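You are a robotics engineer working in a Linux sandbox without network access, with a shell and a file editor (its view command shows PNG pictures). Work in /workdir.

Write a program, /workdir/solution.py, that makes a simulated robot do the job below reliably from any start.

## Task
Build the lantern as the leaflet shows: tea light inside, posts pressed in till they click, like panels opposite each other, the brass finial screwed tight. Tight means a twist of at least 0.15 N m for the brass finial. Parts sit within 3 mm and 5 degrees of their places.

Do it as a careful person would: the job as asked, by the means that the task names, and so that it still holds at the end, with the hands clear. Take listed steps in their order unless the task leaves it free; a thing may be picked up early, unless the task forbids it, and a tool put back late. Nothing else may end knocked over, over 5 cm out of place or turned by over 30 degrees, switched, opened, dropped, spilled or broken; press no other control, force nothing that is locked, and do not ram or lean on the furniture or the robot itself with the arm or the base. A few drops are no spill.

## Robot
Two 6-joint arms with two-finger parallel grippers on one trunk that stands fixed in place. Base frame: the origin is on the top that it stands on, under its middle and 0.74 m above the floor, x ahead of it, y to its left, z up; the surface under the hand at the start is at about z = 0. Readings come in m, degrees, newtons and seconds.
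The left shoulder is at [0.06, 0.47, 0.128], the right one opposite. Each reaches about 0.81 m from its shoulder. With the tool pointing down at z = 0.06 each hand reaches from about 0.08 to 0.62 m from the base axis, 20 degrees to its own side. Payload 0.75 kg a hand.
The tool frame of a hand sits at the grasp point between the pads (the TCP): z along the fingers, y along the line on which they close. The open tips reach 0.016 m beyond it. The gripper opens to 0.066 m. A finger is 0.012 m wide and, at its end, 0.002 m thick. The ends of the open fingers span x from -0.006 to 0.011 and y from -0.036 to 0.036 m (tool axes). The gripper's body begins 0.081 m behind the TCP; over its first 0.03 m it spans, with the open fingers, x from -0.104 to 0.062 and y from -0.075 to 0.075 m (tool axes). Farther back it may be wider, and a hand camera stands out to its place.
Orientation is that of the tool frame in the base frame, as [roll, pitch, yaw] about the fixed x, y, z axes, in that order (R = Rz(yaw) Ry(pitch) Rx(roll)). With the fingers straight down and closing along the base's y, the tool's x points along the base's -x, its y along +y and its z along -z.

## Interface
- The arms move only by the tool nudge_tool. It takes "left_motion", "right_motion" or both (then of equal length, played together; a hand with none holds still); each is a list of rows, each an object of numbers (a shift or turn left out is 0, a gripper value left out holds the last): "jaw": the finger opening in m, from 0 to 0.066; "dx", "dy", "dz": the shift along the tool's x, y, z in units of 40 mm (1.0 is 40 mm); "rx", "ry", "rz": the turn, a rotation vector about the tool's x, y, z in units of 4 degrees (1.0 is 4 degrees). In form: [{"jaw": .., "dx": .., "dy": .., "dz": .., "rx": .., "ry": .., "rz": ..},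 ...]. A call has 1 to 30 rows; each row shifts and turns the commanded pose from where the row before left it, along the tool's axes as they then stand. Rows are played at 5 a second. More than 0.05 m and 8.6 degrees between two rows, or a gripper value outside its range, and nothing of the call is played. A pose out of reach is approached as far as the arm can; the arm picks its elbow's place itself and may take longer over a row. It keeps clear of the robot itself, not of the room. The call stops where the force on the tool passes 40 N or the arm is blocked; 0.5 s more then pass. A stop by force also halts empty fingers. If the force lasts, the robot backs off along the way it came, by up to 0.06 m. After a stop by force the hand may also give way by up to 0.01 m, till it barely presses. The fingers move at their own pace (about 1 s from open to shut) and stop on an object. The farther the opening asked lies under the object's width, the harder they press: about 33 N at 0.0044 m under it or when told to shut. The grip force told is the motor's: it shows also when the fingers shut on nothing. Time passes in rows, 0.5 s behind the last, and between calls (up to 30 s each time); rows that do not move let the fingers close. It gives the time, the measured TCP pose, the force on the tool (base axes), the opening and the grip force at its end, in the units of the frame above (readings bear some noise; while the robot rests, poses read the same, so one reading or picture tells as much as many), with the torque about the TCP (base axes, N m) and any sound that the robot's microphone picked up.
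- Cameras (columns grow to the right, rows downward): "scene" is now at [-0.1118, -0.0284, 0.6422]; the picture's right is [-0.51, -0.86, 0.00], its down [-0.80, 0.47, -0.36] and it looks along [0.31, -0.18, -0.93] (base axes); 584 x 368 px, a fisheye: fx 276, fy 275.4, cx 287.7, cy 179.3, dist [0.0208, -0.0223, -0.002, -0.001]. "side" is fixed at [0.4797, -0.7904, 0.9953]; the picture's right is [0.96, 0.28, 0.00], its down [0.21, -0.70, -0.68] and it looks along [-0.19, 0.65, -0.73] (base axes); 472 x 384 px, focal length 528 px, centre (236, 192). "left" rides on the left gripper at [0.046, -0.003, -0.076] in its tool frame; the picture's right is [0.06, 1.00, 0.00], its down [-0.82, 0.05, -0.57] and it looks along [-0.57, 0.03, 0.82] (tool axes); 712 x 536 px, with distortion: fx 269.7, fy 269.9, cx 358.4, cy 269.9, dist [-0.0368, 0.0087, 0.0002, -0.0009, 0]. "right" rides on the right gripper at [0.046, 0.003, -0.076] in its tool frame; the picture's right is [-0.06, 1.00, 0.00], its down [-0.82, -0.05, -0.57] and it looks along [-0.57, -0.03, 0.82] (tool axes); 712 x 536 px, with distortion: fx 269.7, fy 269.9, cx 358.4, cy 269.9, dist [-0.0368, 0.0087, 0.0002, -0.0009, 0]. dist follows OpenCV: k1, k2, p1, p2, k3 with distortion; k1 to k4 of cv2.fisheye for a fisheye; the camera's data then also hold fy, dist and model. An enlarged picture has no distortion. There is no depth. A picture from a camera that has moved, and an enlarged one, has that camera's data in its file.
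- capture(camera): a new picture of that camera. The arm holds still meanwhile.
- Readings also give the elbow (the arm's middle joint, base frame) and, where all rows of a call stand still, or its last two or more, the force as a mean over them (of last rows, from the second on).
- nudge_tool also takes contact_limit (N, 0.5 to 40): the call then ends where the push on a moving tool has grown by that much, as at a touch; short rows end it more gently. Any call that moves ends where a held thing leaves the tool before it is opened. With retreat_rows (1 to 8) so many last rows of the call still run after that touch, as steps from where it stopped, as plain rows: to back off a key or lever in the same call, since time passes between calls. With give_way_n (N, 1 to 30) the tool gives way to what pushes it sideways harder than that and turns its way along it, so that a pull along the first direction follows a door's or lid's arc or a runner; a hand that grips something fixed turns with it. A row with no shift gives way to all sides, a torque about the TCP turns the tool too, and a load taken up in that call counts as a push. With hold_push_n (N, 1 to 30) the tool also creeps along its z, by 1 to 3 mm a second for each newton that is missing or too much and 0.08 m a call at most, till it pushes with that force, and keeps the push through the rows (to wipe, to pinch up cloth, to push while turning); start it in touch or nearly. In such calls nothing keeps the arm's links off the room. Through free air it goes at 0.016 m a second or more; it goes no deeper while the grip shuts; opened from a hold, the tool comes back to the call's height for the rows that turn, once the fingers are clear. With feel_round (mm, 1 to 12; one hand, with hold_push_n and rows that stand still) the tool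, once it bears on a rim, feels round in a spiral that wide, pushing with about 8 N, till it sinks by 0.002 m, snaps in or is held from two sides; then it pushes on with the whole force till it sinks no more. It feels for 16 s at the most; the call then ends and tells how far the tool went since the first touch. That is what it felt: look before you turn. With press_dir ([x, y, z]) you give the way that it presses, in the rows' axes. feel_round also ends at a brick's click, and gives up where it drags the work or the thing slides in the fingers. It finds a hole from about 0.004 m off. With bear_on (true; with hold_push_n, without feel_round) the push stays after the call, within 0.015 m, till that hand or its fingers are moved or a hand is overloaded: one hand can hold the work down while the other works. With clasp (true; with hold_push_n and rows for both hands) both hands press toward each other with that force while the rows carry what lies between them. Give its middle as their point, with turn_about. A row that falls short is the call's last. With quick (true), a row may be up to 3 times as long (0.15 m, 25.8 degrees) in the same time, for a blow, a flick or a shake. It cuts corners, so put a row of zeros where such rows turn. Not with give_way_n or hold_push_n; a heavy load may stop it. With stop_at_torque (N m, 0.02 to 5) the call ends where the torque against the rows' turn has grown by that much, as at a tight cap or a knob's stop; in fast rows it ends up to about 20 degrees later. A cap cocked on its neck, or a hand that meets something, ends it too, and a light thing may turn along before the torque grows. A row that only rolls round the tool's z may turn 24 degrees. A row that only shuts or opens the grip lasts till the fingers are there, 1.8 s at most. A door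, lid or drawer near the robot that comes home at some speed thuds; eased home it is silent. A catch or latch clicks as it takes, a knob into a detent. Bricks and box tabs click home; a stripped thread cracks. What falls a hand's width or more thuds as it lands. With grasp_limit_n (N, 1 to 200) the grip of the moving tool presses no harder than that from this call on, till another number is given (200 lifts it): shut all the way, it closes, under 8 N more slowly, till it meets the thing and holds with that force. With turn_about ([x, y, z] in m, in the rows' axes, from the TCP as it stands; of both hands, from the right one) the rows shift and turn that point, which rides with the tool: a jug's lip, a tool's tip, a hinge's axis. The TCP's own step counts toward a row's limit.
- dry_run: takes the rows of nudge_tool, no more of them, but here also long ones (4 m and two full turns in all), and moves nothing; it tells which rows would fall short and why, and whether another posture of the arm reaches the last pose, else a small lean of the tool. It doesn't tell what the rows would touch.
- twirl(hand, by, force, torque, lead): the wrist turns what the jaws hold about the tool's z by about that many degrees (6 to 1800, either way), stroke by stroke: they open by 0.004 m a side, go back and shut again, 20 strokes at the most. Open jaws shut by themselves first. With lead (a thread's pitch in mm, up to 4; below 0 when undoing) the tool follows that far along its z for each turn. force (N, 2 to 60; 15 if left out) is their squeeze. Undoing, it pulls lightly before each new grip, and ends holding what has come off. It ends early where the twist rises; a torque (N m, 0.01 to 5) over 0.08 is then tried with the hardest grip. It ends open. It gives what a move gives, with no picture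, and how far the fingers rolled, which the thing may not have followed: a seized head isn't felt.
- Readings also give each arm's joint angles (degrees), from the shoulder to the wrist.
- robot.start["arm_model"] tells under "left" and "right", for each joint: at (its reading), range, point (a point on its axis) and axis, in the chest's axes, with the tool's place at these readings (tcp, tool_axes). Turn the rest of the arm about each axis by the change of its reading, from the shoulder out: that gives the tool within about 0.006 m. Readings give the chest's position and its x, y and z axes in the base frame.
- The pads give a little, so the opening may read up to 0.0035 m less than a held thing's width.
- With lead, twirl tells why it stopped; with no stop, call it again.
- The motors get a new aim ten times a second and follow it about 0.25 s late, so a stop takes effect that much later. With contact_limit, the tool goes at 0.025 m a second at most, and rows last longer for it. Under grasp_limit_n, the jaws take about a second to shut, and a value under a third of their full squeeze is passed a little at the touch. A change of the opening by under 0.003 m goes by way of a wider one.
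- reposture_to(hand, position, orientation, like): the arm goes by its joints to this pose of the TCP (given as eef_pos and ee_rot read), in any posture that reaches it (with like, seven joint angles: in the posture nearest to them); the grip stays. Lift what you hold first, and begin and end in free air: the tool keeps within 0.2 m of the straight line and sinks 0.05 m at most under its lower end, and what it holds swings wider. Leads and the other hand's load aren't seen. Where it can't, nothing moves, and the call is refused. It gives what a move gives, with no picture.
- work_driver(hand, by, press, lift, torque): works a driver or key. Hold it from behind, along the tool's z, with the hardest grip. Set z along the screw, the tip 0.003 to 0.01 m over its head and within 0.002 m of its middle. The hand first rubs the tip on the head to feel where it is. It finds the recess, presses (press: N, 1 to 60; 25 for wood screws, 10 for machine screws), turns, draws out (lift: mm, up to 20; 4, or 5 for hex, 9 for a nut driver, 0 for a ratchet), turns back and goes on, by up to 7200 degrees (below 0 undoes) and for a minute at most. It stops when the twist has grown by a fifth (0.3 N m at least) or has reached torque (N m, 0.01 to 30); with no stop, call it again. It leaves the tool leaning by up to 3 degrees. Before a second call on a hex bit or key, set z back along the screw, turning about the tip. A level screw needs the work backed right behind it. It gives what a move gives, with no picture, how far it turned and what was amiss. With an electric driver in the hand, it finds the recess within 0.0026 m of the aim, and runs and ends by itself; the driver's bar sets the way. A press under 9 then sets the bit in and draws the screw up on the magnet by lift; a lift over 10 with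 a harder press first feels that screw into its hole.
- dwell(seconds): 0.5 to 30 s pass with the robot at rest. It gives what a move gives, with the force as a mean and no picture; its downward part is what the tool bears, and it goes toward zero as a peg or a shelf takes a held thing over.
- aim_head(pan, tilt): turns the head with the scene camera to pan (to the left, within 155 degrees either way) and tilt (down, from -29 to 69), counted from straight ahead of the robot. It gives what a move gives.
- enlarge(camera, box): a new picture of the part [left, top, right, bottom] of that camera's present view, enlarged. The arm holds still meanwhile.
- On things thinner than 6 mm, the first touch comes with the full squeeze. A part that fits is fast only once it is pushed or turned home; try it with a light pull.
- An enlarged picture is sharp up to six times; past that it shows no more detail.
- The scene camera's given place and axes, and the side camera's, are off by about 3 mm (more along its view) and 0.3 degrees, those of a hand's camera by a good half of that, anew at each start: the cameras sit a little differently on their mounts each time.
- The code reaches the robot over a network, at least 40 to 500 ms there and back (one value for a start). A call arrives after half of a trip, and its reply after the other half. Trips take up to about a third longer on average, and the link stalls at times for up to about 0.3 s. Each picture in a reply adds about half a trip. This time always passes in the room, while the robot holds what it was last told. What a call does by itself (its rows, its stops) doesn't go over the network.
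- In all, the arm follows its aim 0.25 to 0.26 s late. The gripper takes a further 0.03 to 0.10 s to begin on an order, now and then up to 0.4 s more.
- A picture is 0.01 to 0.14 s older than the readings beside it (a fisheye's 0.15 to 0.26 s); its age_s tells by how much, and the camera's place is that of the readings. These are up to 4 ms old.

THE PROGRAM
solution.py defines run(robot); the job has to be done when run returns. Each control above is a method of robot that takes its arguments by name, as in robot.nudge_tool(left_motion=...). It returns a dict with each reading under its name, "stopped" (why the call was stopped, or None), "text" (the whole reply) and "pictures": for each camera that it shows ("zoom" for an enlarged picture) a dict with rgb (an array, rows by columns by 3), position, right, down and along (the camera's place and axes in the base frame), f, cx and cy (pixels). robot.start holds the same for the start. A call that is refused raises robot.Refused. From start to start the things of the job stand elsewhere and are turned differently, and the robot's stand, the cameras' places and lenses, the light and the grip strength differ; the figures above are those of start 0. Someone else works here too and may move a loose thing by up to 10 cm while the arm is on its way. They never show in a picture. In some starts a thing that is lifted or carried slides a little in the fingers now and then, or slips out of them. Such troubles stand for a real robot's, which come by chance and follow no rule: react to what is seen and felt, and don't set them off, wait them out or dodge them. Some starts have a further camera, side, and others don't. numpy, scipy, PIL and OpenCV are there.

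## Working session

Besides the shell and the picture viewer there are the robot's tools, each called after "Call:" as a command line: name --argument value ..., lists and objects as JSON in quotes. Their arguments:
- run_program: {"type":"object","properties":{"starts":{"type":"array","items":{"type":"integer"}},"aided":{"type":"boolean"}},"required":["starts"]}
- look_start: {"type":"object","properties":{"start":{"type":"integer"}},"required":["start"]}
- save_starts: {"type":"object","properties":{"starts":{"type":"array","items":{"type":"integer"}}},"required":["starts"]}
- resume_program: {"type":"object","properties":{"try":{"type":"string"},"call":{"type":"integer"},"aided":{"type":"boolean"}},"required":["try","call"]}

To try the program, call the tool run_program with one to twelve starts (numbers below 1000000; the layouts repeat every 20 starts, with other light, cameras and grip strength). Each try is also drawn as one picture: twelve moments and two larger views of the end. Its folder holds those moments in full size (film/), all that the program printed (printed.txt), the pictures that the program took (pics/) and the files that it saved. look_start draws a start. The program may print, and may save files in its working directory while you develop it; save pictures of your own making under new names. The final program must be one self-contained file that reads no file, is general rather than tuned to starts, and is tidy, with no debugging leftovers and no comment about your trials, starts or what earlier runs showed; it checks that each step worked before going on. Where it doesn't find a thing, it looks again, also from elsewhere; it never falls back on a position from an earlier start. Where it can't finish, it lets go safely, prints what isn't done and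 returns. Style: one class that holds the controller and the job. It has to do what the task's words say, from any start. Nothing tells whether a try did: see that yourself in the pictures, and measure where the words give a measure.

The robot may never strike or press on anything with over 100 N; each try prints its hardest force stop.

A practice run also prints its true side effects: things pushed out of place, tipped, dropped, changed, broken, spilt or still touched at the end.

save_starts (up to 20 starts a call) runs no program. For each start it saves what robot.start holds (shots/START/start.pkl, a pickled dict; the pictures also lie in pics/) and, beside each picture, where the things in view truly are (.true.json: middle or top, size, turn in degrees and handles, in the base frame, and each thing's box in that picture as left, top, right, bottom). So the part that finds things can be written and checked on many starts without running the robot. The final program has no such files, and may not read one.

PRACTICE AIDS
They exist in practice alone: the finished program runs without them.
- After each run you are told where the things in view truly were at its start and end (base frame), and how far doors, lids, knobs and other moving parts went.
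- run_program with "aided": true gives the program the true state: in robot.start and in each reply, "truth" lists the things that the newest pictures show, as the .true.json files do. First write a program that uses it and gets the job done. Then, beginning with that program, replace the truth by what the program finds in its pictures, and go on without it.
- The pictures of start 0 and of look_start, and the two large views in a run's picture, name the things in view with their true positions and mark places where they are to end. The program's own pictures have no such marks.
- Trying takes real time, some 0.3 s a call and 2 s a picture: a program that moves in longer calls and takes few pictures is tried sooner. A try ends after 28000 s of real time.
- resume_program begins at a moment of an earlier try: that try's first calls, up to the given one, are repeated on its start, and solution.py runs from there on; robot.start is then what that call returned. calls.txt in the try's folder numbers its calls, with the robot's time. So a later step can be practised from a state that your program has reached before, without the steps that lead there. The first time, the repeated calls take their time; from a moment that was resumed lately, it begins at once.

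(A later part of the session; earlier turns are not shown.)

```bash
cd /workdir; sed -n 268,332p src/f_job.py; cat src/c_arm.py
```

```text
            else:
                move(way, (lean, 0, stud + 4), (lean, 0, stud + 10))
                continue
            for push in (1.6, 2.6, 0.8, 3.4):
                move(way, *[(lean, push * share, stem + rise) for share, rise in ((0.3, 5), (0.7, 3.5), (1, 2.5), (1, 2))])
                offset, height = move(way, *[(lean, push, stem - depth) for depth in (0, 1.5, 3, 4.5, 5)])
                if height < stem - 2.3:
                    offset = np.clip(offset - 0.4, -1.5, 1.5)
                    move(way, *[(lean * share, offset, stem - 6 + 2 * share) for share in (0.7, 0.4, 0.15, 0)])
                    move(way, *[(0, offset, height) for height in np.linspace(stem - 7, -1, int(stem / 3))])
                    return
            move(way, *[(lean, 0, height) for height in np.linspace(stem + 2, stud + 10, 7)])
        raise Mishap(f"the {step.kind} doesn't go on")

    def slip_in(self, hand, turn):
        """Leans the held part so that one corner of its foot dips into the socket, draws that corner into the
        socket's own and stands the part up.  A post is then pressed till it clicks."""
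        part = self.parts[self.arms[hand].held]
        (rim,), (foot, socket, span) = part.shape.rims, part.shape.foot

        def tool_for(way, lean, inset=3, height=-3):
            corner = np.r_[way[:2] * (socket - inset), height] * MM + UP * rim
            return self.seat() @ pose(corner, np.cross(UP, way) * lean) @ pose(way * -foot * MM) @ turn @ inverse(part.hold)

        def move(way, *stations):
            self.follow(hand, [self.posture_for(hand, tool_for(way, *station)) for station in stations], gain=0)
            corner = (carry(inverse(self.seat()) @ self.tool(hand) @ part.hold @ inverse(turn), way * foot * MM) - UP * rim) / MM
            self.note('  move', np.round(np.hstack(stations[-1]), 1), '->', np.round(socket - way[:2] * corner[:2], 1), round(corner[2], 1), self.readings[hand + "_wrist_force"])
            return socket - way[:2] * corner[:2], corner[2]

        def dive(way, lean, sink):
            """Where the corner is once it has gone down the socket's corner; None if it hasn't."""
            dip, aim = span * np.tan(lean * DEG), np.full(2, -1.5)
            self.approach(hand, tool_for(way, lean, 3, 1), UP * 0.006, part.hold[:3, 3], 0.2, 1.5 * MM)
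            _, height = move(way, *[(lean, 3, height) for height in np.linspace(0, -dip - 2, 4)])
            rest = min(-dip, height + 1)
            for _ in range(4 if height < -0.3 * dip else 0):
                move(way, *[(lean, 3 + (aim - 3) * share, rest - sink) for share in (0.3, 0.7, 1, 1)])
                inset, height = move(way, *[(lean, aim, rest - depth) for depth in (2, 3.5, 5, 6)])
                if height < rest - 2:
                    return np.clip(inset, -1, 1.5)
                if height > -0.6 * dip or (inset.mean() < -2.4 and height > -dip):
                    break
                aim = aim - np.clip(inset + 1.2, 0.5, 2.5)
            return None

        def stand_up(way, lean, inset):
            stations = [(lean * share, inset - 0.6 * share, -8 + 3 * share) for share in (0.8, 0.6, 0.4, 0.2, 0.05, 0)]
            return move(way, *stations)[1] < -4.7

        for way, lean in self.leanings(hand, tool_for, part.shape.leans)[:3]:
            self.travel(hand, tool_for(way, lean, 3, 9))
            for sink in (1.0, 1.8):
                self.inspect(hand)
                clicks, inset = self.clicks, dive(way, lean, sink)
                if inset is not None and stand_up(way, lean, inset):
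                    move(way, (0, inset, -9.5), (0, inset, -10.5))
                    if part.kind == "post":
                        self.press_post(hand, clicks)
                    return
                move(way, (lean, 2, 0), (lean, 3, 4), (lean, 3, 9))
        raise Mishap(f"the {part.kind} doesn't go into its socket")

    def press_post(self, hand, clicks):
        for force in (4, 7, 10, 14, 18, 24):


# ---------------------------------------------------------------------------- the controller

JOINT_AXES = np.eye(3)[[2, 1, 1, 2, 1, 2]]
JOINT_RANGE = np.array([[-170, -88, 9, -110, 10, -168], [170, 78, 160, 110, 122, 168]]) * DEG
FRICTION = np.array([0.34, 0.39, 0.33, 0.12, 0.12, 0.26]) * DEG
STIFFNESS = np.array([70, 200, 220, 25, 75, 12])
LEVERS = np.array([0.55, 0.55, 0.4, 0.25, 0.25, 0.2])
ELBOW = (-0.06, 0, 0.295)
WIDEST = 0.066
BACK = 0.045
AWAY = 0.02
HOVER = 0.01
STROKE = 150
FREE_RUN = 2050
TIGHT = 0.15


def grasp(yaw, tilt, at=(0, 0, 0)):
    """The tool's pose with its pads at a point and its fingers leaning from straight down toward a bearing."""
    result = pose(turn=(0, 0, yaw)) @ pose(turn=(0, 180 - tilt, 0))
    result[:3, 3] = at - result[:3, :3] @ PAD
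    return result


def reachable(joints):
    return ((joints > JOINT_RANGE[0]) & (joints < JOINT_RANGE[1])).all()


def in_place(frame, seat):
    miss = gap(seat, frame)
    return np.linalg.norm(miss[:3]) < 0.004 and np.linalg.norm(miss[3:5]) < 5 * DEG


def new_part(kind, home=None):
    """A part of the kit: its place in a holder if it has one, its pose if known, its pose in the tool's frame while
    it is held, and in the base's once it is fitted."""
    return SimpleNamespace(kind=kind, shape=SHAPES[kind], home=home, pose=home, hold=None, seat=None)


class Unfinished(Exception):
    """The job can't go on."""


class Mishap(Exception):
    """A step went wrong, and is worth another try."""


class Lantern:
    def __init__(self, robot):
        self.robot = robot
        self.readings = dict(robot.start)
        self.plain = dict(robot.start["pictures"])
        self.stand = np.eye(4)
        self.scene = None
        self.mat_colours = {}
        self.parts = {}
        self.steps = list(STEPS)
        self.sounds = Counter()
        self.clicks = 0
        self.idle_twists = []
        self.twist = 0
        self.plan_in_hand = None
        self.setbacks = Counter()
        self.arms = {hand: self.describe_arm(hand) for hand in HANDS}

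    def ask(self, control, **arguments):
        reply = getattr(self.robot, control)(**arguments)
        self.readings.update(reply)
        heard = Counter({sound: str(reply.get("heard", "")).count(sound) for sound in ("snap", "pop")})
        self.sounds += heard
        self.clicks = int(np.clip(self.clicks + heard["snap"] - heard["pop"], 0, len(CORNERS)))
        return reply

    # ------------------------------------------------------------------------ the arms' model

    def describe_arm(self, hand):
        model = self.robot.start["arm_model"][hand]
        points = np.array([model["point"][joint] for joint in (1, 3, 5)] + [model["tcp"]])
        upper, fore, tool = np.linalg.norm(np.diff(points, axis=0), axis=1)
        errors = np.tile([0.8 * MM] * 3 + [0.1 * DEG] * 3, (8, 1))
        errors[0], errors[7] = [5 * MM] * 3 + [0.6 * DEG] * 3, [1.7 * MM] * 3 + [0.2 * DEG] * 3
        errors[6] *= 0.1
        errors[1:7, 3:] += JOINT_AXES * DEG
        read = self.read_pose(hand)
        return SimpleNamespace(shoulder=points[0] + self.readings["chest position"], lengths=(upper, fore, tool),
                               mount=inverse(read) @ lens_pose(self.plain[hand]), aim=read, planned=None,
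                               sag=np.zeros(6), way=np.zeros(6),
                               error_sizes=errors.ravel(), errors=np.zeros((8, 6)), sightings=[], held=None)

    def read_pose(self, hand):
        turn = Rotation.from_euler("xyz", self.readings[hand + "_ee_rot"], degrees=True).as_rotvec(degrees=True)
        return pose(self.readings[hand + "_eef_pos"], turn)

    def links(self, hand, joints):
        """The frames of the arm's foot, its six joints and the tool, as the motors reckon them."""
        upper, fore, tool = self.arms[hand].lengths
        frames = [pose(self.arms[hand].shoulder)]
        for angle, axis, length in zip(joints, JOINT_AXES, (0, 0, upper, fore, 0, 0)):
            frames.append(frames[-1] @ pose(UP * length, axis * angle / DEG))
        return frames + [frames[-1] @ pose(UP * tool)]

    def joints(self, hand, read):
        upper, fore, tool = self.arms[hand].lengths
        x, y, z = read[:3, 3] - tool * read[:3, 2] - self.arms[hand].shoulder
        waist = np.arctan2(y, x)
        elbow = np.arccos(np.clip((x * x + y * y + z * z - upper ** 2 - fore ** 2) / (2 * upper * fore), -1, 1))
        shoulder = np.arctan2(np.hypot(x, y), z) - np.arctan2(fore * np.sin(elbow), upper + fore * np.cos(elbow))
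        wrist = (pose(turn=(0, -(shoulder + elbow) / DEG, 0)) @ pose(turn=(0, 0, -waist / DEG)) @ read)[:3, :3]
        return np.array([waist, shoulder, elbow, np.arctan2(wrist[1, 2], wrist[0, 2]),
                         np.arccos(np.clip(wrist[2, 2], -1, 1)), np.arctan2(wrist[2, 1], -wrist[2, 0])])

    def warp(self, hand, frames):
        """What turns a read pose into the true one in the board's frame, at this posture."""
        result = self.stand
        for frame, error in zip(frames, self.arms[hand].errors):
            result = result @ frame @ moved(np.eye(4), error) @ inverse(frame)
        return result

    def tool_at(self, hand, joints):
        frames = self.links(hand, joints)
        return self.warp(hand, frames[:7]) @ frames[7]

    def posture(self, hand):
        return self.joints(hand, self.read_pose(hand))

    def tool(self, hand):
        return self.tool_at(hand, self.posture(hand))

    def posture_for(self, hand, tool, rounds=3):
        """The joint readings at which the tool truly has this pose."""
        joints = self.joints(hand, inverse(self.stand) @ tool)
        for _ in range(rounds):
            joints = self.joints(hand, inverse(self.warp(hand, self.links(hand, joints)[:7])) @ tool)
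        return joints

    def lens_frames(self, hand, read_lens):
        return self.links(hand, self.joints(hand, read_lens @ inverse(self.arms[hand].mount)))[:7] + [read_lens]

    def calibrate(self, hand, read_lens, true_lens, covariance):
        """Adds a sighting of the grid and finds the small errors of the links that explain all sightings best."""
        arm = self.arms[hand]
        noise = np.linalg.inv(np.linalg.cholesky(covariance + np.diag([0.35 * MM] * 3 + [0.07 * DEG] * 3) ** 2))
        frames = self.lens_frames(hand, read_lens)
        slopes = np.hstack([doubt([1 / MM] * 3, [1 / DEG] * 3, self.stand @ frame,
                                  self.stand[:3, :3] @ (frame - read_lens)[:3, 3]) for frame in frames])
        arm.sightings.append((frames, true_lens, noise, noise @ slopes * arm.error_sizes))
        slopes = np.vstack([sighting[3] for sighting in arm.sightings])
        for _ in range(2):
            misses = np.concatenate([noise @ gap(self.warp(hand, frames) @ frames[7], seen)
                                     for frames, seen, noise, _ in arm.sightings])
            step = np.linalg.solve(slopes.T @ slopes + np.eye(48), slopes.T @ misses - arm.errors.ravel() / arm.error_sizes)
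            arm.errors = arm.errors + (step * arm.error_sizes).reshape(8, 6)

    # ------------------------------------------------------------------------ moving

    def nudge(self, hand, rows, **options):
        """Plays rows and tells what cut them short, if anything did; the next rows then begin where the arm is."""
        arm, reply = self.arms[hand], self.ask("nudge_tool", **{hand + "_motion": rows}, **options)
        if reply["stopped"]:
            arm.aim, arm.planned = self.read_pose(hand), self.posture(hand)
        elif "out of reach" in reply["text"]:
            arm.planned = self.posture(hand)
            arm.aim = self.links(hand, arm.planned + arm.sag + FRICTION * arm.way)[7]
            return "out of reach"
        return reply["stopped"]

    def rows(self, hand, aims):
        rows, arm = [], self.arms[hand]
        for aim in aims:
            step = gap(arm.aim, aim)
            count = int(max(np.linalg.norm(step[:3]) / 0.045, np.linalg.norm(step[3:]) / (8 * DEG))) + 1
            for _ in range(count):
                local = (step.reshape(2, 3) / count) @ arm.aim[:3, :3] / [[0.04], [4 * DEG]]
                rows.append(dict(zip(("dx", "dy", "dz", "rx", "ry", "rz"), local.ravel().tolist())))
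                arm.aim = moved(arm.aim, step / count)
        return rows

    def play(self, hand, aims, jaw=None):
        rows = self.rows(hand, aims)
        if jaw is not None:
            rows[0]["jaw"] = float(jaw)
        for first in range(0, len(rows), 30):
            stopped = self.nudge(hand, rows[first:first + 30])
            if stopped:
                raise Mishap(f"the {hand} arm was stopped: {stopped}")

    def follow(self, hand, path, jaw=None, gain=0.7, push=0):
        """Moves through postures, aiming beyond each by what friction, weight and a push hold the joints back.

        The gain tells how much of the miss at the end is put down to weight; it is nought where things may touch.
        """
        arm, aims = self.arms[hand], []
        starts = [self.posture(hand) if arm.planned is None else arm.planned, *path]
        for before, joints, extra in zip(starts, path, np.broadcast_to(push, (len(path), 6))):
            arm.way = np.clip(arm.way + (joints - before) / (0.06 * DEG), -1, 1)
            aims.append(self.links(hand, np.clip(joints + arm.sag + FRICTION * arm.way + extra, *JOINT_RANGE))[7])
        arm.planned = path[-1]
        self.play(hand, aims, jaw)
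        arm.sag = np.clip(arm.sag + gain * np.clip(path[-1] - self.posture(hand), -DEG, DEG), -2.5 * DEG, 2.5 * DEG)

    def line(self, hand, start, goal, pace):
        """Postures along a straight line of the tool, so far apart, ending gently."""
        step = gap(start, goal)
        count = int(max(np.linalg.norm(step[:3]), 0.2 * np.linalg.norm(step[3:])) / pace) + 1
        shares = [*np.arange(1, count) / count, *([1 - 0.3 / count] if count > 1 else []), 1]
        return [self.posture_for(hand, moved(start, step * share)) for share in shares]

    def glide(self, hand, goal, pace=0.012, **options):
        self.follow(hand, self.line(hand, self.tool(hand), goal, pace), **options)

    def approach(self, hand, goal, back, point=PAD, short=0.0, slack=1.2 * MM, tries=4):
        """Comes to a pose, or a share short of it, from some way back and with every joint sliding.

        That can be repeated closely, so it is done again until a point of the tool arrives where it should.
        """
        end = self.posture_for(hand, goal)
        run = end - self.posture_for(hand, pose(back) @ goal)
        run = np.copysign(np.maximum(abs(run), 0.25 * DEG), run)
        path = [end - run * (short + share * (1 - short)) for share in (1, 1, 0.65, 0.35, 0.15, 0)]
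        for _ in range(tries):
            self.follow(hand, path, gain=0.55)
            miss = carry(self.tool(hand), point) - carry(self.tool_at(hand, path[-1]), point)
            self.note('near', np.round(miss * 1000, 1), gmm(self.tool_at(hand, path[-1]), self.tool(hand))[3:])
            if np.linalg.norm(miss * [1, 1, 0.7]) < slack:
                return True
        return False

    def bear_down(self, hand, forces=(0,), drive=0, point=PAD):
        """Aims where the arm is, but for these forces in turn, straight down at a point of the tool.

        Only the shoulder is helped over its friction (drive: 1 down, -1 up), so that nothing pushes sideways.
        """
        arm, joints = self.arms[hand], self.posture(hand)
        frames = self.links(hand, joints)
        levers = [np.cross(frame[:3, :3] @ axis, carry(frames[7], point) - frame[:3, 3])[2]
                  for frame, axis in zip(frames[1:], JOINT_AXES)]
        arm.planned, arm.way = joints, np.eye(6)[1] * drive
        self.follow(hand, [joints] * len(forces), gain=0, push=-np.outer(forces, levers) / STIFFNESS)

    def roll(self, hand, angle, pace, **options):
        """Turns the last joint alone, by so much a row, and tells whether something stopped it."""
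        arm, count = self.arms[hand], int(np.ceil(abs(angle) / pace))
        arm.aim, arm.planned = arm.aim @ pose(turn=(0, 0, angle)), arm.planned + np.eye(6)[5] * angle * DEG
        return bool(self.nudge(hand, [{"rz": angle / count / 4}] * count, **options))

    def set_jaw(self, hand, opening):
        self.nudge(hand, [{"jaw": float(opening)}])

    # ------------------------------------------------------------------------ keeping clear

    def fixtures(self):
        pedestals = [solid for arm in self.arms.values() for solid in placed(PEDESTAL, self.stand @ pose(arm.shoulder * [1, 1, 0]))]
        return placed([TABLE, BOARD, HOLDER, RACK] + SURROUNDINGS, np.eye(4)) + placed(MAST, self.stand) + pedestals

    def part_solids(self, without=()):
        return [solid for name, part in self.parts.items() if name not in without and part.pose is not None
                for solid in placed(part.shape.solids, part.pose)]

    def arm_solids(self, hand, lens=True):
        opening, joints = self.readings[hand + "_width"], self.posture(hand)
        frames = self.links(hand, joints)
        gripper = finger(opening, 1) + finger(opening, -1) + PALM + [LENS] * lens
        return (placed(gripper, self.tool_at(hand, joints))
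                + placed([prism(-35, 335, 84)], self.stand @ frames[2]) + placed([prism(-35, 335, 84)], self.stand @ frames[3]))

    def obstacles(self, hand, without=()):
        other = HANDS[hand == "left"]
        return self.fixtures() + self.part_solids((*without, self.arms[hand].held)) + self.arm_solids(other)

    def hand_skin(self, opening, load=None):
        """Points on the gripper, and on what it holds, with the room that each needs."""
        blade = FINGER_SKIN + [0, opening / 2, 0]
        points = np.r_[blade, blade * [1, -1, 1], PALM_SKIN]
        room = np.interp(points[:, 2], (-0.08, 0.0), (0.005, 0.002))
        if load is not None:
            points, room = np.r_[points, load], np.r_[room, np.zeros(len(load))]
        return points, room

    def clearance(self, hand, joints, tool, skin, solids):
        """How far the elbow, the forearm and the gripper stay from the solids."""
        frames = self.links(hand, joints)
        arm = carry(self.stand, np.r_[carry(frames[2], [ELBOW]), np.linspace(frames[3][:3, 3], frames[5][:3, 3], 9)])
        points, room = np.r_[arm, carry(tool, skin[0])], np.r_[np.full(10, 0.045), skin[1]]
        near = [solid for solid, far in zip(solids, distances(points[::16], solids).min(0)) if far < 0.11]
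        return min((distances(points, near).min(1) - room).min(), 0.05) if near else 0.05

    def load_skin(self, hand):
        part = self.parts.get(self.arms[hand].held)
        return carry(part.hold, part.shape.skin) if part else None

    def route(self, hand, goal, jaw, care):
        """Postures that lead to a pose by the joints, rising on the way as far as they must to keep clear.

        The room that is wanted grows with the distance from both ends, and with the care (0 to 1).
        """
        start, end = self.posture(hand), self.posture_for(hand, goal)
        skin = self.hand_skin(max(jaw, self.readings[hand + "_width"]), self.load_skin(hand))
        solids = self.obstacles(hand)

        def room(joints):
            tool = self.tool_at(hand, joints)
            return self.clearance(hand, joints, tool, skin, solids), tool[:3, 3]

        def between(first, second, pace):
            count = int(np.linalg.norm((second - first) * LEVERS) / pace) + 1
            return list(np.linspace(first, second, count + 1)[1:])

        def free(first, second):
            path = between(first, second, 0.02)
            for joints in path[1::3] + path[0::3] + path[2::3]:
                clear, at = room(joints)
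                if clear < min(0.005 + 0.015 * care, *[0.8 * near - 2 * MM + 0.1 * care * np.linalg.norm(at - there)
                                                       for near, there in ends]):
                    return False
            return True

        def lifts(joints):
            read = self.links(hand, joints)[7]
            inward = unit((self.arms[hand].shoulder - read[:3, 3]) * [1, 1, 0])
            lifted = [self.joints(hand, pose((UP + back * inward) * height) @ read)
                      for height in (0.02, 0.045, 0.075, 0.11, 0.16, 0.22) for back in (0, 0.6)]
            lifted += [joints + np.array([0, -1, 0, 0, 1, 0]) * angle * DEG for angle in (6, 12, 20, 30)]
            lifted += [self.joints(hand, read @ pose((side, 0, -0.15 * abs(side)))) for side in (0.06, -0.06)]
            return [joints] + [each for each in lifted if reachable(each) and free(joints, each)]

        ends = [room(start), room(end)]
        vias = (start, end)
        if not free(*vias):
            ups, downs = lifts(start), lifts(end)
            pairs = sorted([(up, down) for up in ups for down in downs],
                           key=lambda pair: np.linalg.norm((np.array(pair) - [start, end]) * LEVERS, axis=1).sum())
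            vias = next((pair for pair in pairs if free(*pair)), None)
            if vias is None:
                return None
        path = [start] + between(start, vias[0], 0.02) + between(*vias, 0.04) + between(vias[1], end, 0.02)
        while len(path) > 1 and np.allclose(path[-1], end):
            path.pop()
        return path[1:] + [end + 0.3 * (path[-1] - end), end]

    def travel(self, hand, goal, jaw=None, direct=False):
        for care in (1, 0.4, 0.1):
            path = self.route(hand, goal, jaw or 0, care)
            if path:
                return self.follow(hand, path, jaw)
        if direct:
            raise Mishap(f"the {hand} arm finds no clear way")
        self.travel(hand, raised(self.parking(hand), 0.06), direct=True)
        return self.travel(hand, goal, jaw, True)

    def parking(self, hand):
        """A pose out of the way, from which the hand's camera watches the lantern."""
        side = 1 if hand == "left" else -1
        return self.stand @ grasp(-90 * side, 30, self.arms[hand].shoulder + [0.22, -0.045 * side, 0.14])

    def parked(self, hand):
        return np.linalg.norm(gap(self.tool(hand), self.parking(hand))[:3]) < 0.03

    def park(self, hand):
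        if not self.parked(hand):
            self.travel(hand, self.parking(hand))

    def make_room(self, hand=None):
        for other in HANDS:
            if other != hand:
                self.park(other)
```

```bash
cd /workdir; cat dev/devtail.py; cat dev/dv.py; cat dev/truth.py; cat dev/n.sh; cat dev/ed.py
```

```text
import pickle, time, os
class Dev(Lantern):
    log=[]; count=0; t0=time.time()
    def ask(self,control,**kw):
        try: r=super().ask(control,**kw)
        finally: Dev.count+=1
        Dev.log.append(dict(n=Dev.count,name=control,kw=kw,r={k:v for k,v in r.items() if k!='pictures'},aim={h:a.aim.copy() for h,a in self.arms.items()}))
        if r.get('stopped'): self.note('STOP',control,r['stopped'])
        if r.get('heard'): self.note('HEARD',r['heard'])
        return r
    def note(self,*a): print(f"[{Dev.count} {self.readings['clock']:.0f}s]",*a,file=open('notes.txt','a'))
    def check(self,tag):
        pickle.dump({k:v for k,v in self.__dict__.items() if k not in('robot','note') and not callable(v)},open(f'ck_{tag}.pkl','wb')); self.note('checkpoint',tag)
    def restore(self,path):
        self.__dict__.update(pickle.load(open(path,'rb'))); self.readings.update(self.robot.start)
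    def measure(self,name,guess,spread,views):
        r=super().measure(name,guess,spread,views)
        self.note('fit',name,mm(r.pose),'d',gmm(guess,r.pose),round(float(r.match),2),round(float(r.share),2),r.points,'' if r.there else '**')
        if not self.quiet: sheet([draw(v,[(self.parts[name].shape,r.pose)],crop=400) for v in views],len(views),f'fit_{Dev.count:03d}_{name.replace(" ","")}.png')
        return r
    quiet=False
    def search(self,name,views):
        self.quiet=True; note=self.note; self.note=lambda *a: None
        try: r=super().search(name,views)
        finally: self.quiet=False; del self.note
        self.note('SEARCH',name,len(views),*((mm(r.pose),round(float(r.match),2),round(float(r.share),2),r.points,r.there) if r else ()))
        if r: sheet([draw(v,[(self.parts[name].shape,r.pose)],crop=300) for v in views[-4:]],4,f'search_{Dev.count:03d}_{name.replace(" ","")}.png')
        return r
    def keep_track(self):
        self.quiet=True
        try: super().keep_track()
        finally: self.quiet=False
    def tr(self,names=('brass finial','lantern roof','lantern base')):
        if 'truth' not in self.readings: return ''
        r=self.ask('capture',camera='scene'); T={t['name']:t for t in r['truth']}
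        return [(np.round(np.array(T[n]['centre'])*1000).astype(int).tolist(),int(T[n].get('yaw'))) for n in names if n in T]
    def dump(self): pickle.dump(Dev.log,open('log.pkl','wb')); print('real',round(time.time()-Dev.t0))
def run(robot):
    x=Dev(robot)
    try: main(x)
    except Exception:
        import traceback; x.note('CRASH',traceback.format_exc()); print('CRASH')
    finally: x.dump()
def resumed(robot,path):
    x=Dev.__new__(Dev); x.robot=robot; x.restore(path); return x
def draw(view,items,scale=1.0,crop=None):
    im=(255*(view.rgb/255)**0.7).astype(np.uint8); pts=[]
    for form,frame in items:
        eye=view.lens[:3,3]; le=carry(inverse(frame),eye)
        fc=np.einsum("nkj,nj->nk",form.faces,unit(le-form.points)); cr=(form.faces[:,0]*form.faces[:,1]).sum(1)
        k=(fc.max(1)>0)&((fc.min(1)<0)|(cr<0.6)|(cr>0.9999)); P=carry(frame,form.points)
        k&=in_sight(form.points,le,form.solids)&in_sight(P,eye,view.screens)&within(view,pixels(view,P)); pts.append(pixels(view,P[k]))
    pts=np.concatenate(pts); lo=np.zeros(2,int)
    if crop and len(pts):
        lo=np.maximum(pts.min(0)-20,0).astype(int); hi=(pts.max(0)+20).astype(int); im=im[lo[1]:hi[1],lo[0]:hi[0]]; scale=crop/max(im.shape[:2])
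    elif crop: scale=crop/max(im.shape[:2])
    im=cv2.resize(im,None,fx=scale,fy=scale,interpolation=cv2.INTER_CUBIC)
    for u in (pts-lo+0.5)*scale-0.5: cv2.circle(im,(int(u[0]*16),int(u[1]*16)),12,(255,0,255),-1,cv2.LINE_AA,4)
    if crop: im=np.pad(im[:crop,:crop],((0,max(0,crop-im.shape[0])),(0,max(0,crop-im.shape[1])),(0,0)))
    return im
def sheet(ims,cols,path):
    H=max(i.shape[0] for i in ims); W=max(i.shape[1] for i in ims)
    ims=[np.pad(i,((0,H-i.shape[0]),(0,W-i.shape[1]),(0,0))) for i in ims]; ims+=[ims[0]*0]*(-len(ims)%cols)
    cv2.imwrite(path,np.vstack([np.hstack(ims[i:i+cols]) for i in range(0,len(ims),cols)])[...,::-1])
def mm(T): return np.round(np.r_[T[:3,3]*1000,Rotation.from_matrix(T[:3,:3]).as_euler('xyz',degrees=True)],1)
def gmm(A,B): return np.round(gap(A,B)*[1e3,1e3,1e3,57.3,57.3,57.3],1)
np.set_printoptions(precision=2,suppress=True,linewidth=220)
NAMES={'battery tea light':'tea light','lantern roof':'roof','copper roof step':'copper step','black roof step':'black step','brass finial':'finial'}
def true_parts(things):
    tr={t['name']:t for t in things}; b=np.array(tr['lantern base']['centre'])*[1,1,0]; P={}
    P['base']=pose(UP*MAT)
    for k,n in NAMES.items():
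        t=tr[k]; c=np.array(t['centre'])-b; h=t['size'][2]; tilt=t.get('tilt',0)
        if tilt>45: R=pose(turn=(0,0,t['yaw']))@pose(turn=(0,tilt,0))
        elif tilt>3: R=pose(turn=(0,-tilt,0) if c[0]<-0.09 else (-tilt,0,0))@pose(turn=(0,0,t['yaw']))
        else: R=pose(turn=(0,0,t['yaw']))
        P[n]=pose(c)@R@pose(UP*-h/2)
    for i,(a,y) in enumerate([(5,225),(-50,225),(5,170),(-50,170)]): P[f'post {i+1}']=pose(np.array([a,y,9])*MM)
    for n,a in zip(('tree panel 1','tree panel 2','sunburst panel 1','sunburst panel 2'),[-57,47,-5,99]): P[n]=pose(np.array([a,-205,9])*MM,(0,0,90))
    return b,P
def kind(n): return n.rstrip(' 1234')
sed 's/  */ /g; s/\[ /[/g' runs/$1/notes.txt | sed "s/np.float64//g" | cut -c1-170
def sub(path, old, new):
    s=open(path).read(); assert s.count(old)==1,(path,old[:60],s.count(old)); open(path,'w').write(s.replace(old,new))
def between(path, first, after, new):
    s=open(path).read(); i=s.index(first); j=s.index(after,i) if after else len(s); open(path,'w').write(s[:i]+new+s[j:])
A,B,C,D,E,F=[f'/workdir/src/{n}.py' for n in('a_geom','b_vision','c_arm','d_look','e_plan','f_job')]
```

```bash
cd /workdir; cat src/d_look.py src/e_plan.py
```

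```text
    # ------------------------------------------------------------------------ looking

    def look(self, camera, target, span):
        """An enlarged picture, so many pixels of the plain one wide, around a place."""
        plain = self.plain[camera]
        height, width = plain["rgb"].shape[:2]
        lens = self.scene if camera == "scene" else self.tool(camera) @ self.arms[camera].mount
        half = np.array([span, span if camera == "scene" else span * height / width]) / 2
        middle = np.clip(raw_pixels(plain, carry(inverse(lens), [target]))[0], half, np.array([width, height]) - half)
        box = [int(round(edge)) for edge in np.r_[middle - half, middle + half]]
        picture = self.ask("enlarge", camera=camera, box=box)["pictures"]["zoom"]
        view = SimpleNamespace(rgb=picture["rgb"], f=picture["f"], centre=np.array([picture["cx"], picture["cy"]]) - 0.5,
                               lens=lens, located=False)
        if camera != "scene":
            read = lens_pose(picture)
            view.lens = self.warp(camera, self.lens_frames(camera, read)) @ read
            sure = len(self.arms[camera].sightings) >= 3
            found = not self.parked(camera) and locate(view, 0 if sure else 3)
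            if found and (not sure or (abs(gap(view.lens, found.lens)) < [4 * MM] * 3 + [DEG] * 3).all()):
                self.calibrate(camera, read, found.lens, found.covariance)
                self.mat_colours.setdefault(camera, found.colour)
                view.lens, view.located = found.lens, True
        view.tones = edge_image(view)
        view.colours = colour_masks(view, self.mat_colours.get(camera, self.mat_colours.get("scene", 0)))
        view.robot = [solid for hand in HANDS for solid in self.arm_solids(hand, hand != camera)]
        return view

    def screen(self, name, views):
        """Notes in each picture what may hide a part."""
        others = self.fixtures() + self.part_solids([name])
        for view in views:
            view.screens = others + view.robot
        return views

    def measure(self, name, guess, spread, views):
        """Fits a part to pictures, and judges by its edges and its colour whether it is really there."""
        form = self.parts[name].shape
        seen = fit(form, guess, spread, self.screen(name, views))
        loose = form.colour and self.parts[name].seat is None
        seen.share = share_of(form.colour, carry(seen.pose, form.body), views) if loose else 1
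        telling = form.colour in ("copper", "brass") and seen.share > 0.75
        seen.there = seen.match > (0.17 if telling else 0.24 if seen.share > 0.4 else 0.37) and seen.points > 30
        return seen

    def find_board(self):
        """Finds the green mat in the scene camera's view, and with its grid the camera's true pose."""
        for pan, tilt in ((0, 62), (12, 56), (-12, 66)):
            self.ask("aim_head", pan=pan, tilt=tilt)
            self.plain["scene"] = self.ask("capture", camera="scene")["pictures"]["scene"]
            self.scene = read = lens_pose(self.plain["scene"])
            view = self.look("scene", on_plane(read, UP)[0], 280)
            logs = np.log(cv2.GaussianBlur(view.rgb.astype(np.float32), (0, 0), 2) + 8)
            green = (logs[..., 1] - logs[..., 0]) * (logs[..., 1] > np.log(60)) - (logs[..., 1] <= np.log(60))
            green = np.clip(green, *np.percentile(green, (35, 92))).astype(np.float32)
            cells = level_grid(0.5, 0.6, 0.004, MAT)
            pattern = bare_mat(cells[90:185, 65:235], UP * 99).astype(np.float32)
            trials = []
            for yaw in range(-15, 16, 3):
                frame = pose((0.3, 0, 0), (0, 0, yaw))
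                flat = sample(green, pixels(view, carry(frame, cells)))
                _, score, _, (column, row) = cv2.minMaxLoc(cv2.matchTemplate(flat, pattern, cv2.TM_CCOEFF))
                trials.append((score, yaw, frame @ pose(((row - 90) * 0.004, (column - 65) * 0.004, 0))))
            view.lens = inverse(max(trials)[2]) @ read
            found = locate(view, 2)
            if found:
                self.scene, self.mat_colours["scene"] = found.lens, found.colour
                origin = on_plane(read, unit(inverse(self.scene)[:3, 3]), 0.0)[0]
                self.stand = inverse(pose(origin, (0, 0, yaw_of(read @ inverse(self.scene)))))
                if self.measure("base", pose(UP * MAT), doubt((2, 2, 0.1), (0.05, 0.05, 1)), [self.overview()]).there:
                    return
        raise Unfinished("the board is not in sight")

    def overview(self):
        return self.look("scene", np.array([-0.02, 0, 0]), 280)

    def scene_views(self):
        return [self.look("scene", np.array([-0.02, y, 0]), 180) for y in (0.17, -0.17)]

    def peer(self, spot):
        """A picture of a spot from above, by the hand that gets there most easily."""
        solids, skin = self.fixtures() + self.part_solids(), self.hand_skin(WIDEST)
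        options = [(self.strain(hand, tool, 0.01, 0.01, skin, solids, 3) + height * 12 + tilt / 50, hand, tool)
                   for hand in HANDS if self.arms[hand].held is None
                   for height in (0.17, 0.25) for tilt in (-15, 0) for yaw in range(-120, 121, 30)
                   for tool in [grasp(yaw, tilt, spot * [1, 1, 0] + carry(pose(turn=(0, 0, yaw)), (0.02, 0, height)))]]
        strain, hand, tool = min(options, key=lambda option: option[0])
        if strain == np.inf:
            return []
        self.make_room(hand)
        self.travel(hand, tool, WIDEST)
        return [self.look(hand, spot, 480)]

    def floors(self, name):
        """The level solids on which a part may have come to rest and be seen."""
        flat = [other for other in ("base", "roof") if self.parts[name].shape.colour != "black"
                and other in self.parts and self.parts[other].pose is not None]
        return [BOARD, HOLDER, RACK] + [solid for other in flat
                                        for solid in placed(SHAPES[other].solids[:2], self.parts[other].pose)]

    def search(self, name, views):
        """The best fit of a part in its holder or where the pictures show its colour, or None."""
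        form, home, floors, fits = self.parts[name].shape, self.parts[name].home, self.floors(name), []
        if home is not None:
            seen = self.measure(name, home, doubt((1.5, 1.5, 0.3), (2, 2, 2)), views)
            if seen.there or form.colour is None:
                return seen
        for places in likely_places(form, self.screen(name, views), floors):
            close = sorted(views, key=lambda view: -shown(view, places[0][0] + form.body).sum() * view.f
                           / np.linalg.norm(view.lens[:3, 3] - places[0][0]))[:3]
            for spot, yaw, lean in places:
                guesses = [resting(form, spot, yaw, lean, 0, floors)]
                rim = carry(guesses[0], form.solids[0].corners)
                heights = floor_at(rim, floors)
                if not lean and np.ptp(heights) > 0:
                    down = np.round(unit((rim - rim.mean(0)).T @ (heights.mean() - heights) * [1, 1, 0]))
                    bearing = np.arctan2(down[1], down[0]) / DEG
                    slope = np.ptp(heights) / np.ptp(rim @ down) / DEG
                    guesses += [resting(form, spot, bearing, slope * share, yaw - bearing, floors) for share in (1, 1.6)]
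                tilt = 3 if lean or len(guesses) > 1 else 0.3
                fits += [self.measure(name, guess, doubt((3.5, 3.5, tilt / 2), (tilt, tilt, 8), about=guess[:3, :3] @ form.middle),
                                      close) for guess in guesses]
            best = max(fits, key=lambda seen: seen.there + seen.match * (1 + seen.share))
            if best.there:
                return self.measure(name, best.pose, doubt((1, 1, 0.5), (1, 1, 2)), views)
        return max(fits, key=lambda seen: seen.match * seen.share, default=None)

    def find(self, name, views=()):
        """Finds a part in these pictures, else in new ones of the scene camera, else from above all over the table."""
        part, views = self.parts[name], list(views)
        last, part.pose = np.zeros(3) if part.pose is None else part.pose[:3, 3], None
        spots = sorted(LOOKOUTS, key=lambda spot: np.linalg.norm(spot - last) * last.any())
        peered = []
        for attempt in range(len(spots) + 4):
            seen = self.search(name, views) if views else None
            spot = carry(seen.pose, part.shape.middle) if seen else None
            fresh = seen and seen.share > 0.3 and all(np.linalg.norm(spot - old) > 0.03 for old in peered)
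            if seen and seen.there and not (fresh and (seen.points < 200 or lean_of(seen.pose) > LYING)):
                part.pose = seen.pose
                return
            if fresh:
                peered.append(spot)
                views += self.peer(spot)
            elif attempt == 0:
                self.make_room()
                views += self.scene_views()
            elif spots:
                views += self.peer(spots.pop(0))
        raise Unfinished(f"the {name} is nowhere to be seen")

    def within_reach(self, hand, tool):
        """The pose, drawn toward the shoulder till the elbow is well bent."""
        inward = unit((carry(self.stand, self.arms[hand].shoulder) - tool[:3, 3]) * [1, 1, 0])
        while self.posture_for(hand, tool)[2] < 30 * DEG:
            tool = pose(inward * 0.005) @ tool
        return tool

    def survey(self):
        """Finds the board, learns the arms' errors over its grid, and finds every part."""
        for hand in HANDS:
            self.follow(hand, list(np.linspace(self.posture(hand), self.joints(hand, self.parking(hand)), 12)[1:]), WIDEST)
        self.parts["base"] = new_part("base", pose(UP * MAT))
        self.parts["base"].seat = np.eye(4)
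        self.find_board()
        self.parts.update({f"post {index + 1}": new_part("post", hole) for index, hole in enumerate(POST_HOLES)})
        self.parts.update({f"panel {index + 1}": new_part("tree panel", slot) for index, slot in enumerate(PANEL_SLOTS)})
        views = self.scene_views()
        for hand, side in zip(HANDS, (1, -1)):
            for yaw, tilt, x, y, z in VANTAGES:
                if len(self.arms[hand].sightings) < 3:
                    self.travel(hand, self.within_reach(hand, grasp(yaw * side, tilt, np.array([x, y * side, z]))))
                    view = self.look(hand, on_plane(self.tool(hand) @ self.arms[hand].mount, np.array([0, -0.25, 1]))[0], 480)
                    views += [view] * view.located
            self.park(hand)
            if len(self.arms[hand].sightings) < 3:
                raise Unfinished(f"the {hand} hand's camera doesn't make out the mat")
        for name, part in self.parts.items():
            seen = self.measure(name, part.pose, doubt((1, 1, 0.2), (0.5, 0.5, 1)), views)
            part.pose = seen.pose if seen.there else None
        for name in LOOSE:
            self.parts[name] = new_part(name)
        for name, part in self.parts.items():
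            if part.pose is None:
                self.find(name, views)
        self.sort_panels(views)

    def sort_panels(self, views):
        """Tells the copper panels from the gold ones."""
        def redness(name):
            face = carry(self.parts[name].pose, np.r_[PANEL.body, PANEL.points * [0.92, 0, 0.92] + UP * 0.004])
            return share_of("copper", face, self.screen(name, views)) - share_of("brass", face, views)
        names = sorted([name for name, part in self.parts.items() if part.shape is PANEL], key=redness)
        for name in names[:2]:
            self.parts[name].kind = "sunburst panel"

    def loose_parts(self):
        return [name for name in LOOSE if name in self.parts and self.parts[name].seat is None]

    def keep_track(self):
        """Looks whether the loose parts are still where they were, and finds those that aren't."""
        view = self.overview()
        for name in self.loose_parts():
            seen = self.measure(name, self.parts[name].pose, doubt((1, 1, 0.3), (0.3, 0.3, 1)), [view])
            if not seen.there and (seen.share < 0.25 or (name == "roof" and seen.points > 100)):
                self.find(name)

    # ------------------------------------------------------------------------ planning grips

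    def opening_for(self, name):
        return min(self.parts[name].shape.width + 0.016, WIDEST)

    def grips(self, name, frame):
        """The tool's poses in the frame of a part that has this pose, in groups of like ones, the best group first."""
        form = self.parts[name].shape
        if lean_of(frame) > LYING:
            height = form.grips[0][1] * MM
            waist = carry(frame, UP * np.clip(height, 0.010, 0.05))
            waist[2] = max(waist[2], floor_at(waist) + 0.0125)
            bearing = np.arctan2(frame[1, 2], frame[0, 2]) / DEG
            return [[inverse(frame) @ grasp(bearing + flip, tilt, waist)]
                    for flip, tilt in ((180, 52), (0, -42), (180, 40), (0, 0), (180, 0), (0, 25), (180, 25), (0, -25), (180, -25),
                                       (180, -12), (0, 35), (180, -35))]
        groups = []
        for tilt, height in form.grips:
            tips = 0.007 * np.cos(tilt * DEG) + max(0.007 * np.sin(tilt * DEG), -0.005 * np.sin(tilt * DEG))
            groups.append([grasp(yaw, tilt, UP * (height * MM + tips)) for yaw in np.arange(form.turns) * 360 / form.turns])
        return groups

    def strain(self, hand, tool, back, lift, skin, solids, limit=np.inf):
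        """How awkward it is to have the tool here, to draw it back and to raise it; endless if over the limit."""
        joints = self.joints(hand, inverse(self.stand) @ tool)
        if not reachable(joints):
            return np.inf
        poses = [tool] + [tool @ pose(UP * -share * back) for share in (0.2, 0.55, 1)]
        poses += [raised(tool, height) for height in np.linspace(0, lift, int(lift / 0.03) + 2)[1:]]
        error = inverse(self.warp(hand, self.links(hand, joints)[:7]))
        postures = np.array([self.joints(hand, error @ each) for each in poses])
        _, _, elbow, roll, pitch, twist = postures.T / DEG
        effort = ((max(0, 45 - elbow.min()) / 25) ** 2 + (max(0, 24 - elbow.min()) / 3) ** 2 + (abs(roll).max() / 70) ** 2
                  + (max(0, 35 - pitch.min()) / 15) ** 2 + (abs(twist).max() / 170) ** 4)
        if effort > limit or not reachable(postures):
            return np.inf
        room = []
        for joints, each in zip(postures, poses):
            room.append(self.clearance(hand, joints, each, skin, solids))
            if room[-1] < 0:
                return np.inf
        effort += 2 * max(0, 1 - min(room[1:]) / 0.008)
        return effort if effort < limit else np.inf

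    def easiest(self, hand, name, tools, back, lift, solids, limit=np.inf):
        """The least strain of these poses of the tool at a part, and which of them has it."""
        skin, best = self.hand_skin(self.opening_for(name)), None
        for index, tool in enumerate(tools):
            strain = self.strain(hand, tool, back, lift, skin, solids, best[0] if best else limit)
            best = best if strain == np.inf else (strain, index)
        return best

    def plan(self, name, start, goals, rise, solids, groups=None, limit=np.inf):
        """The hand and grip that suit both taking a part at one pose and setting it down at one of some others."""
        best, form = None, self.parts[name].shape
        for rank, grips in enumerate(groups or self.grips(name, start)):
            if distances(carry(grips[0], PALM_SKIN), form.solids).min() < 0.005:
                continue
            for hand in HANDS:
                option = (name, hand, rank)
                extra = 0.15 * rank + self.setbacks[option]
                spare = (best.strain if best else limit) - extra
                take = self.easiest(hand, name, [start @ grip for grip in grips], BACK, form.lift, solids, spare)
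                put = take and self.easiest(hand, name, [goal @ grips[take[1]] for goal in goals], AWAY, rise, solids,
                                            spare - take[0])
                if put:
                    best = SimpleNamespace(name=name, hand=hand, grip=grips[take[1]], start=start, goal=goals[put[1]],
                                           strain=take[0] + put[0] + extra, option=option, detour=False, turned=None, screwed=False)
        return best

    def site(self, name):
        """The solids that will stand about when a part's turn comes, and the pose of its seat."""
        kinds = [kind for kind, _ in self.steps]
        turn, base = kinds.index(self.parts[name].kind), self.parts["base"].pose
        gone = [other for other, part in self.parts.items() if part.kind in kinds[:turn] and part.seat is None]
        built = [solid for kind, seat in self.steps[:turn] for solid in placed(SHAPES[kind].solids, base @ seat)]
        return self.fixtures() + self.part_solids([name, *gone]) + built, base @ self.steps[turn][1]

    def plan_fitting(self, name, start, limit=np.inf):
        """A plan that ends with the part in its seat."""
        part, (solids, seat) = self.parts[name], self.site(name)
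        rise = part.shape.rims[0] + HOVER
        if lean_of(start) > LYING and part.kind != "post":
            return None
        if part.kind != "finial":
            return self.plan(name, start, turned(seat, part.shape.turns), rise, solids, limit=limit)
        # The wrist screws it on, so it is held along its axis; that leans a little if the arm is too short otherwise.
        for lean, most in ((0, 3), (1.5, 3), (3, 4), (4.5, limit)):
            axes = [unit(np.cross(seat[:3, 3] - carry(self.stand, arm.shoulder), UP)) for arm in self.arms.values()]
            goals = [goal for axis in axes for goal in turned(moved(seat, np.r_[0, 0, 0, axis * lean * DEG]), 6)]
            plan = self.plan(name, start, goals, rise, solids, self.grips(name, start)[:1], most)
            if plan:
                return plan
        return None

    def free_spots(self, name, solids):
        """Level places with room around them that both arms reach, the best first."""
        spots = np.array([(x, y, 0) for x in np.arange(-0.2, 0.17, 0.02) for y in np.arange(-0.26, 0.27, 0.02)])
        spots[:, 2] = floor_at(spots)
        size = np.linalg.norm(self.parts[name].shape.corners - self.parts[name].shape.middle, axis=1).max()
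        low, high = [distances(spots + UP * height, solids[2:]).min(1) for height in (0.008, 0.1)]
        reach = np.max([np.linalg.norm(spots - carry(self.stand, arm.shoulder), axis=1) for arm in self.arms.values()], 0)
        level = abs(distances(spots, [BOARD_SIDES])[:, 0]) > size + 0.004
        merit = np.minimum(low - size, 0.04) + np.minimum(high, 0.1) - 0.4 * np.maximum(reach, 0.55)
        merit[~level | (low < size + 0.012)] = -np.inf
        chosen = []
        while len(chosen) < 6 and merit.max() > -np.inf:
            chosen.append(spots[merit.argmax()])
            merit[np.linalg.norm(spots - chosen[-1], axis=1) < 0.06] = -np.inf
        return chosen

    def plan_detour(self, name, start, solids, again=True):
        """A plan that sets the part down somewhere from where it is easier to go on: upright, if it lies."""
        part, lean = self.parts[name], lean_of(start)
        leans = [0] if lean < LYING else [lean] if part.kind == "post" else [max(0, lean - 94), *[lean] * again]
        spots = self.free_spots(name, solids + self.site(name)[0][2:])
        for lean, spot in [(lean, spot) for lean in leans for spot in spots]:
            goals = [resting(part.shape, spot, yaw, lean) for yaw in range(0, 360, 30)]
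            for _ in range(1 if lean < LYING else 6):
                plan = self.plan(name, start, goals, HOVER, solids)
                if not plan:
                    break
                after = plan.goal if lean > LYING else resting(part.shape, spot, yaw_of(plan.goal), 0)
                if self.plan_fitting(name, after, 4) or (lean > LYING and again and self.plan_detour(name, after, solids, False)):
                    return plan
                goals = [goal for goal in goals if abs(gap(goal, plan.goal)).max() > 0.6]
        return None
```

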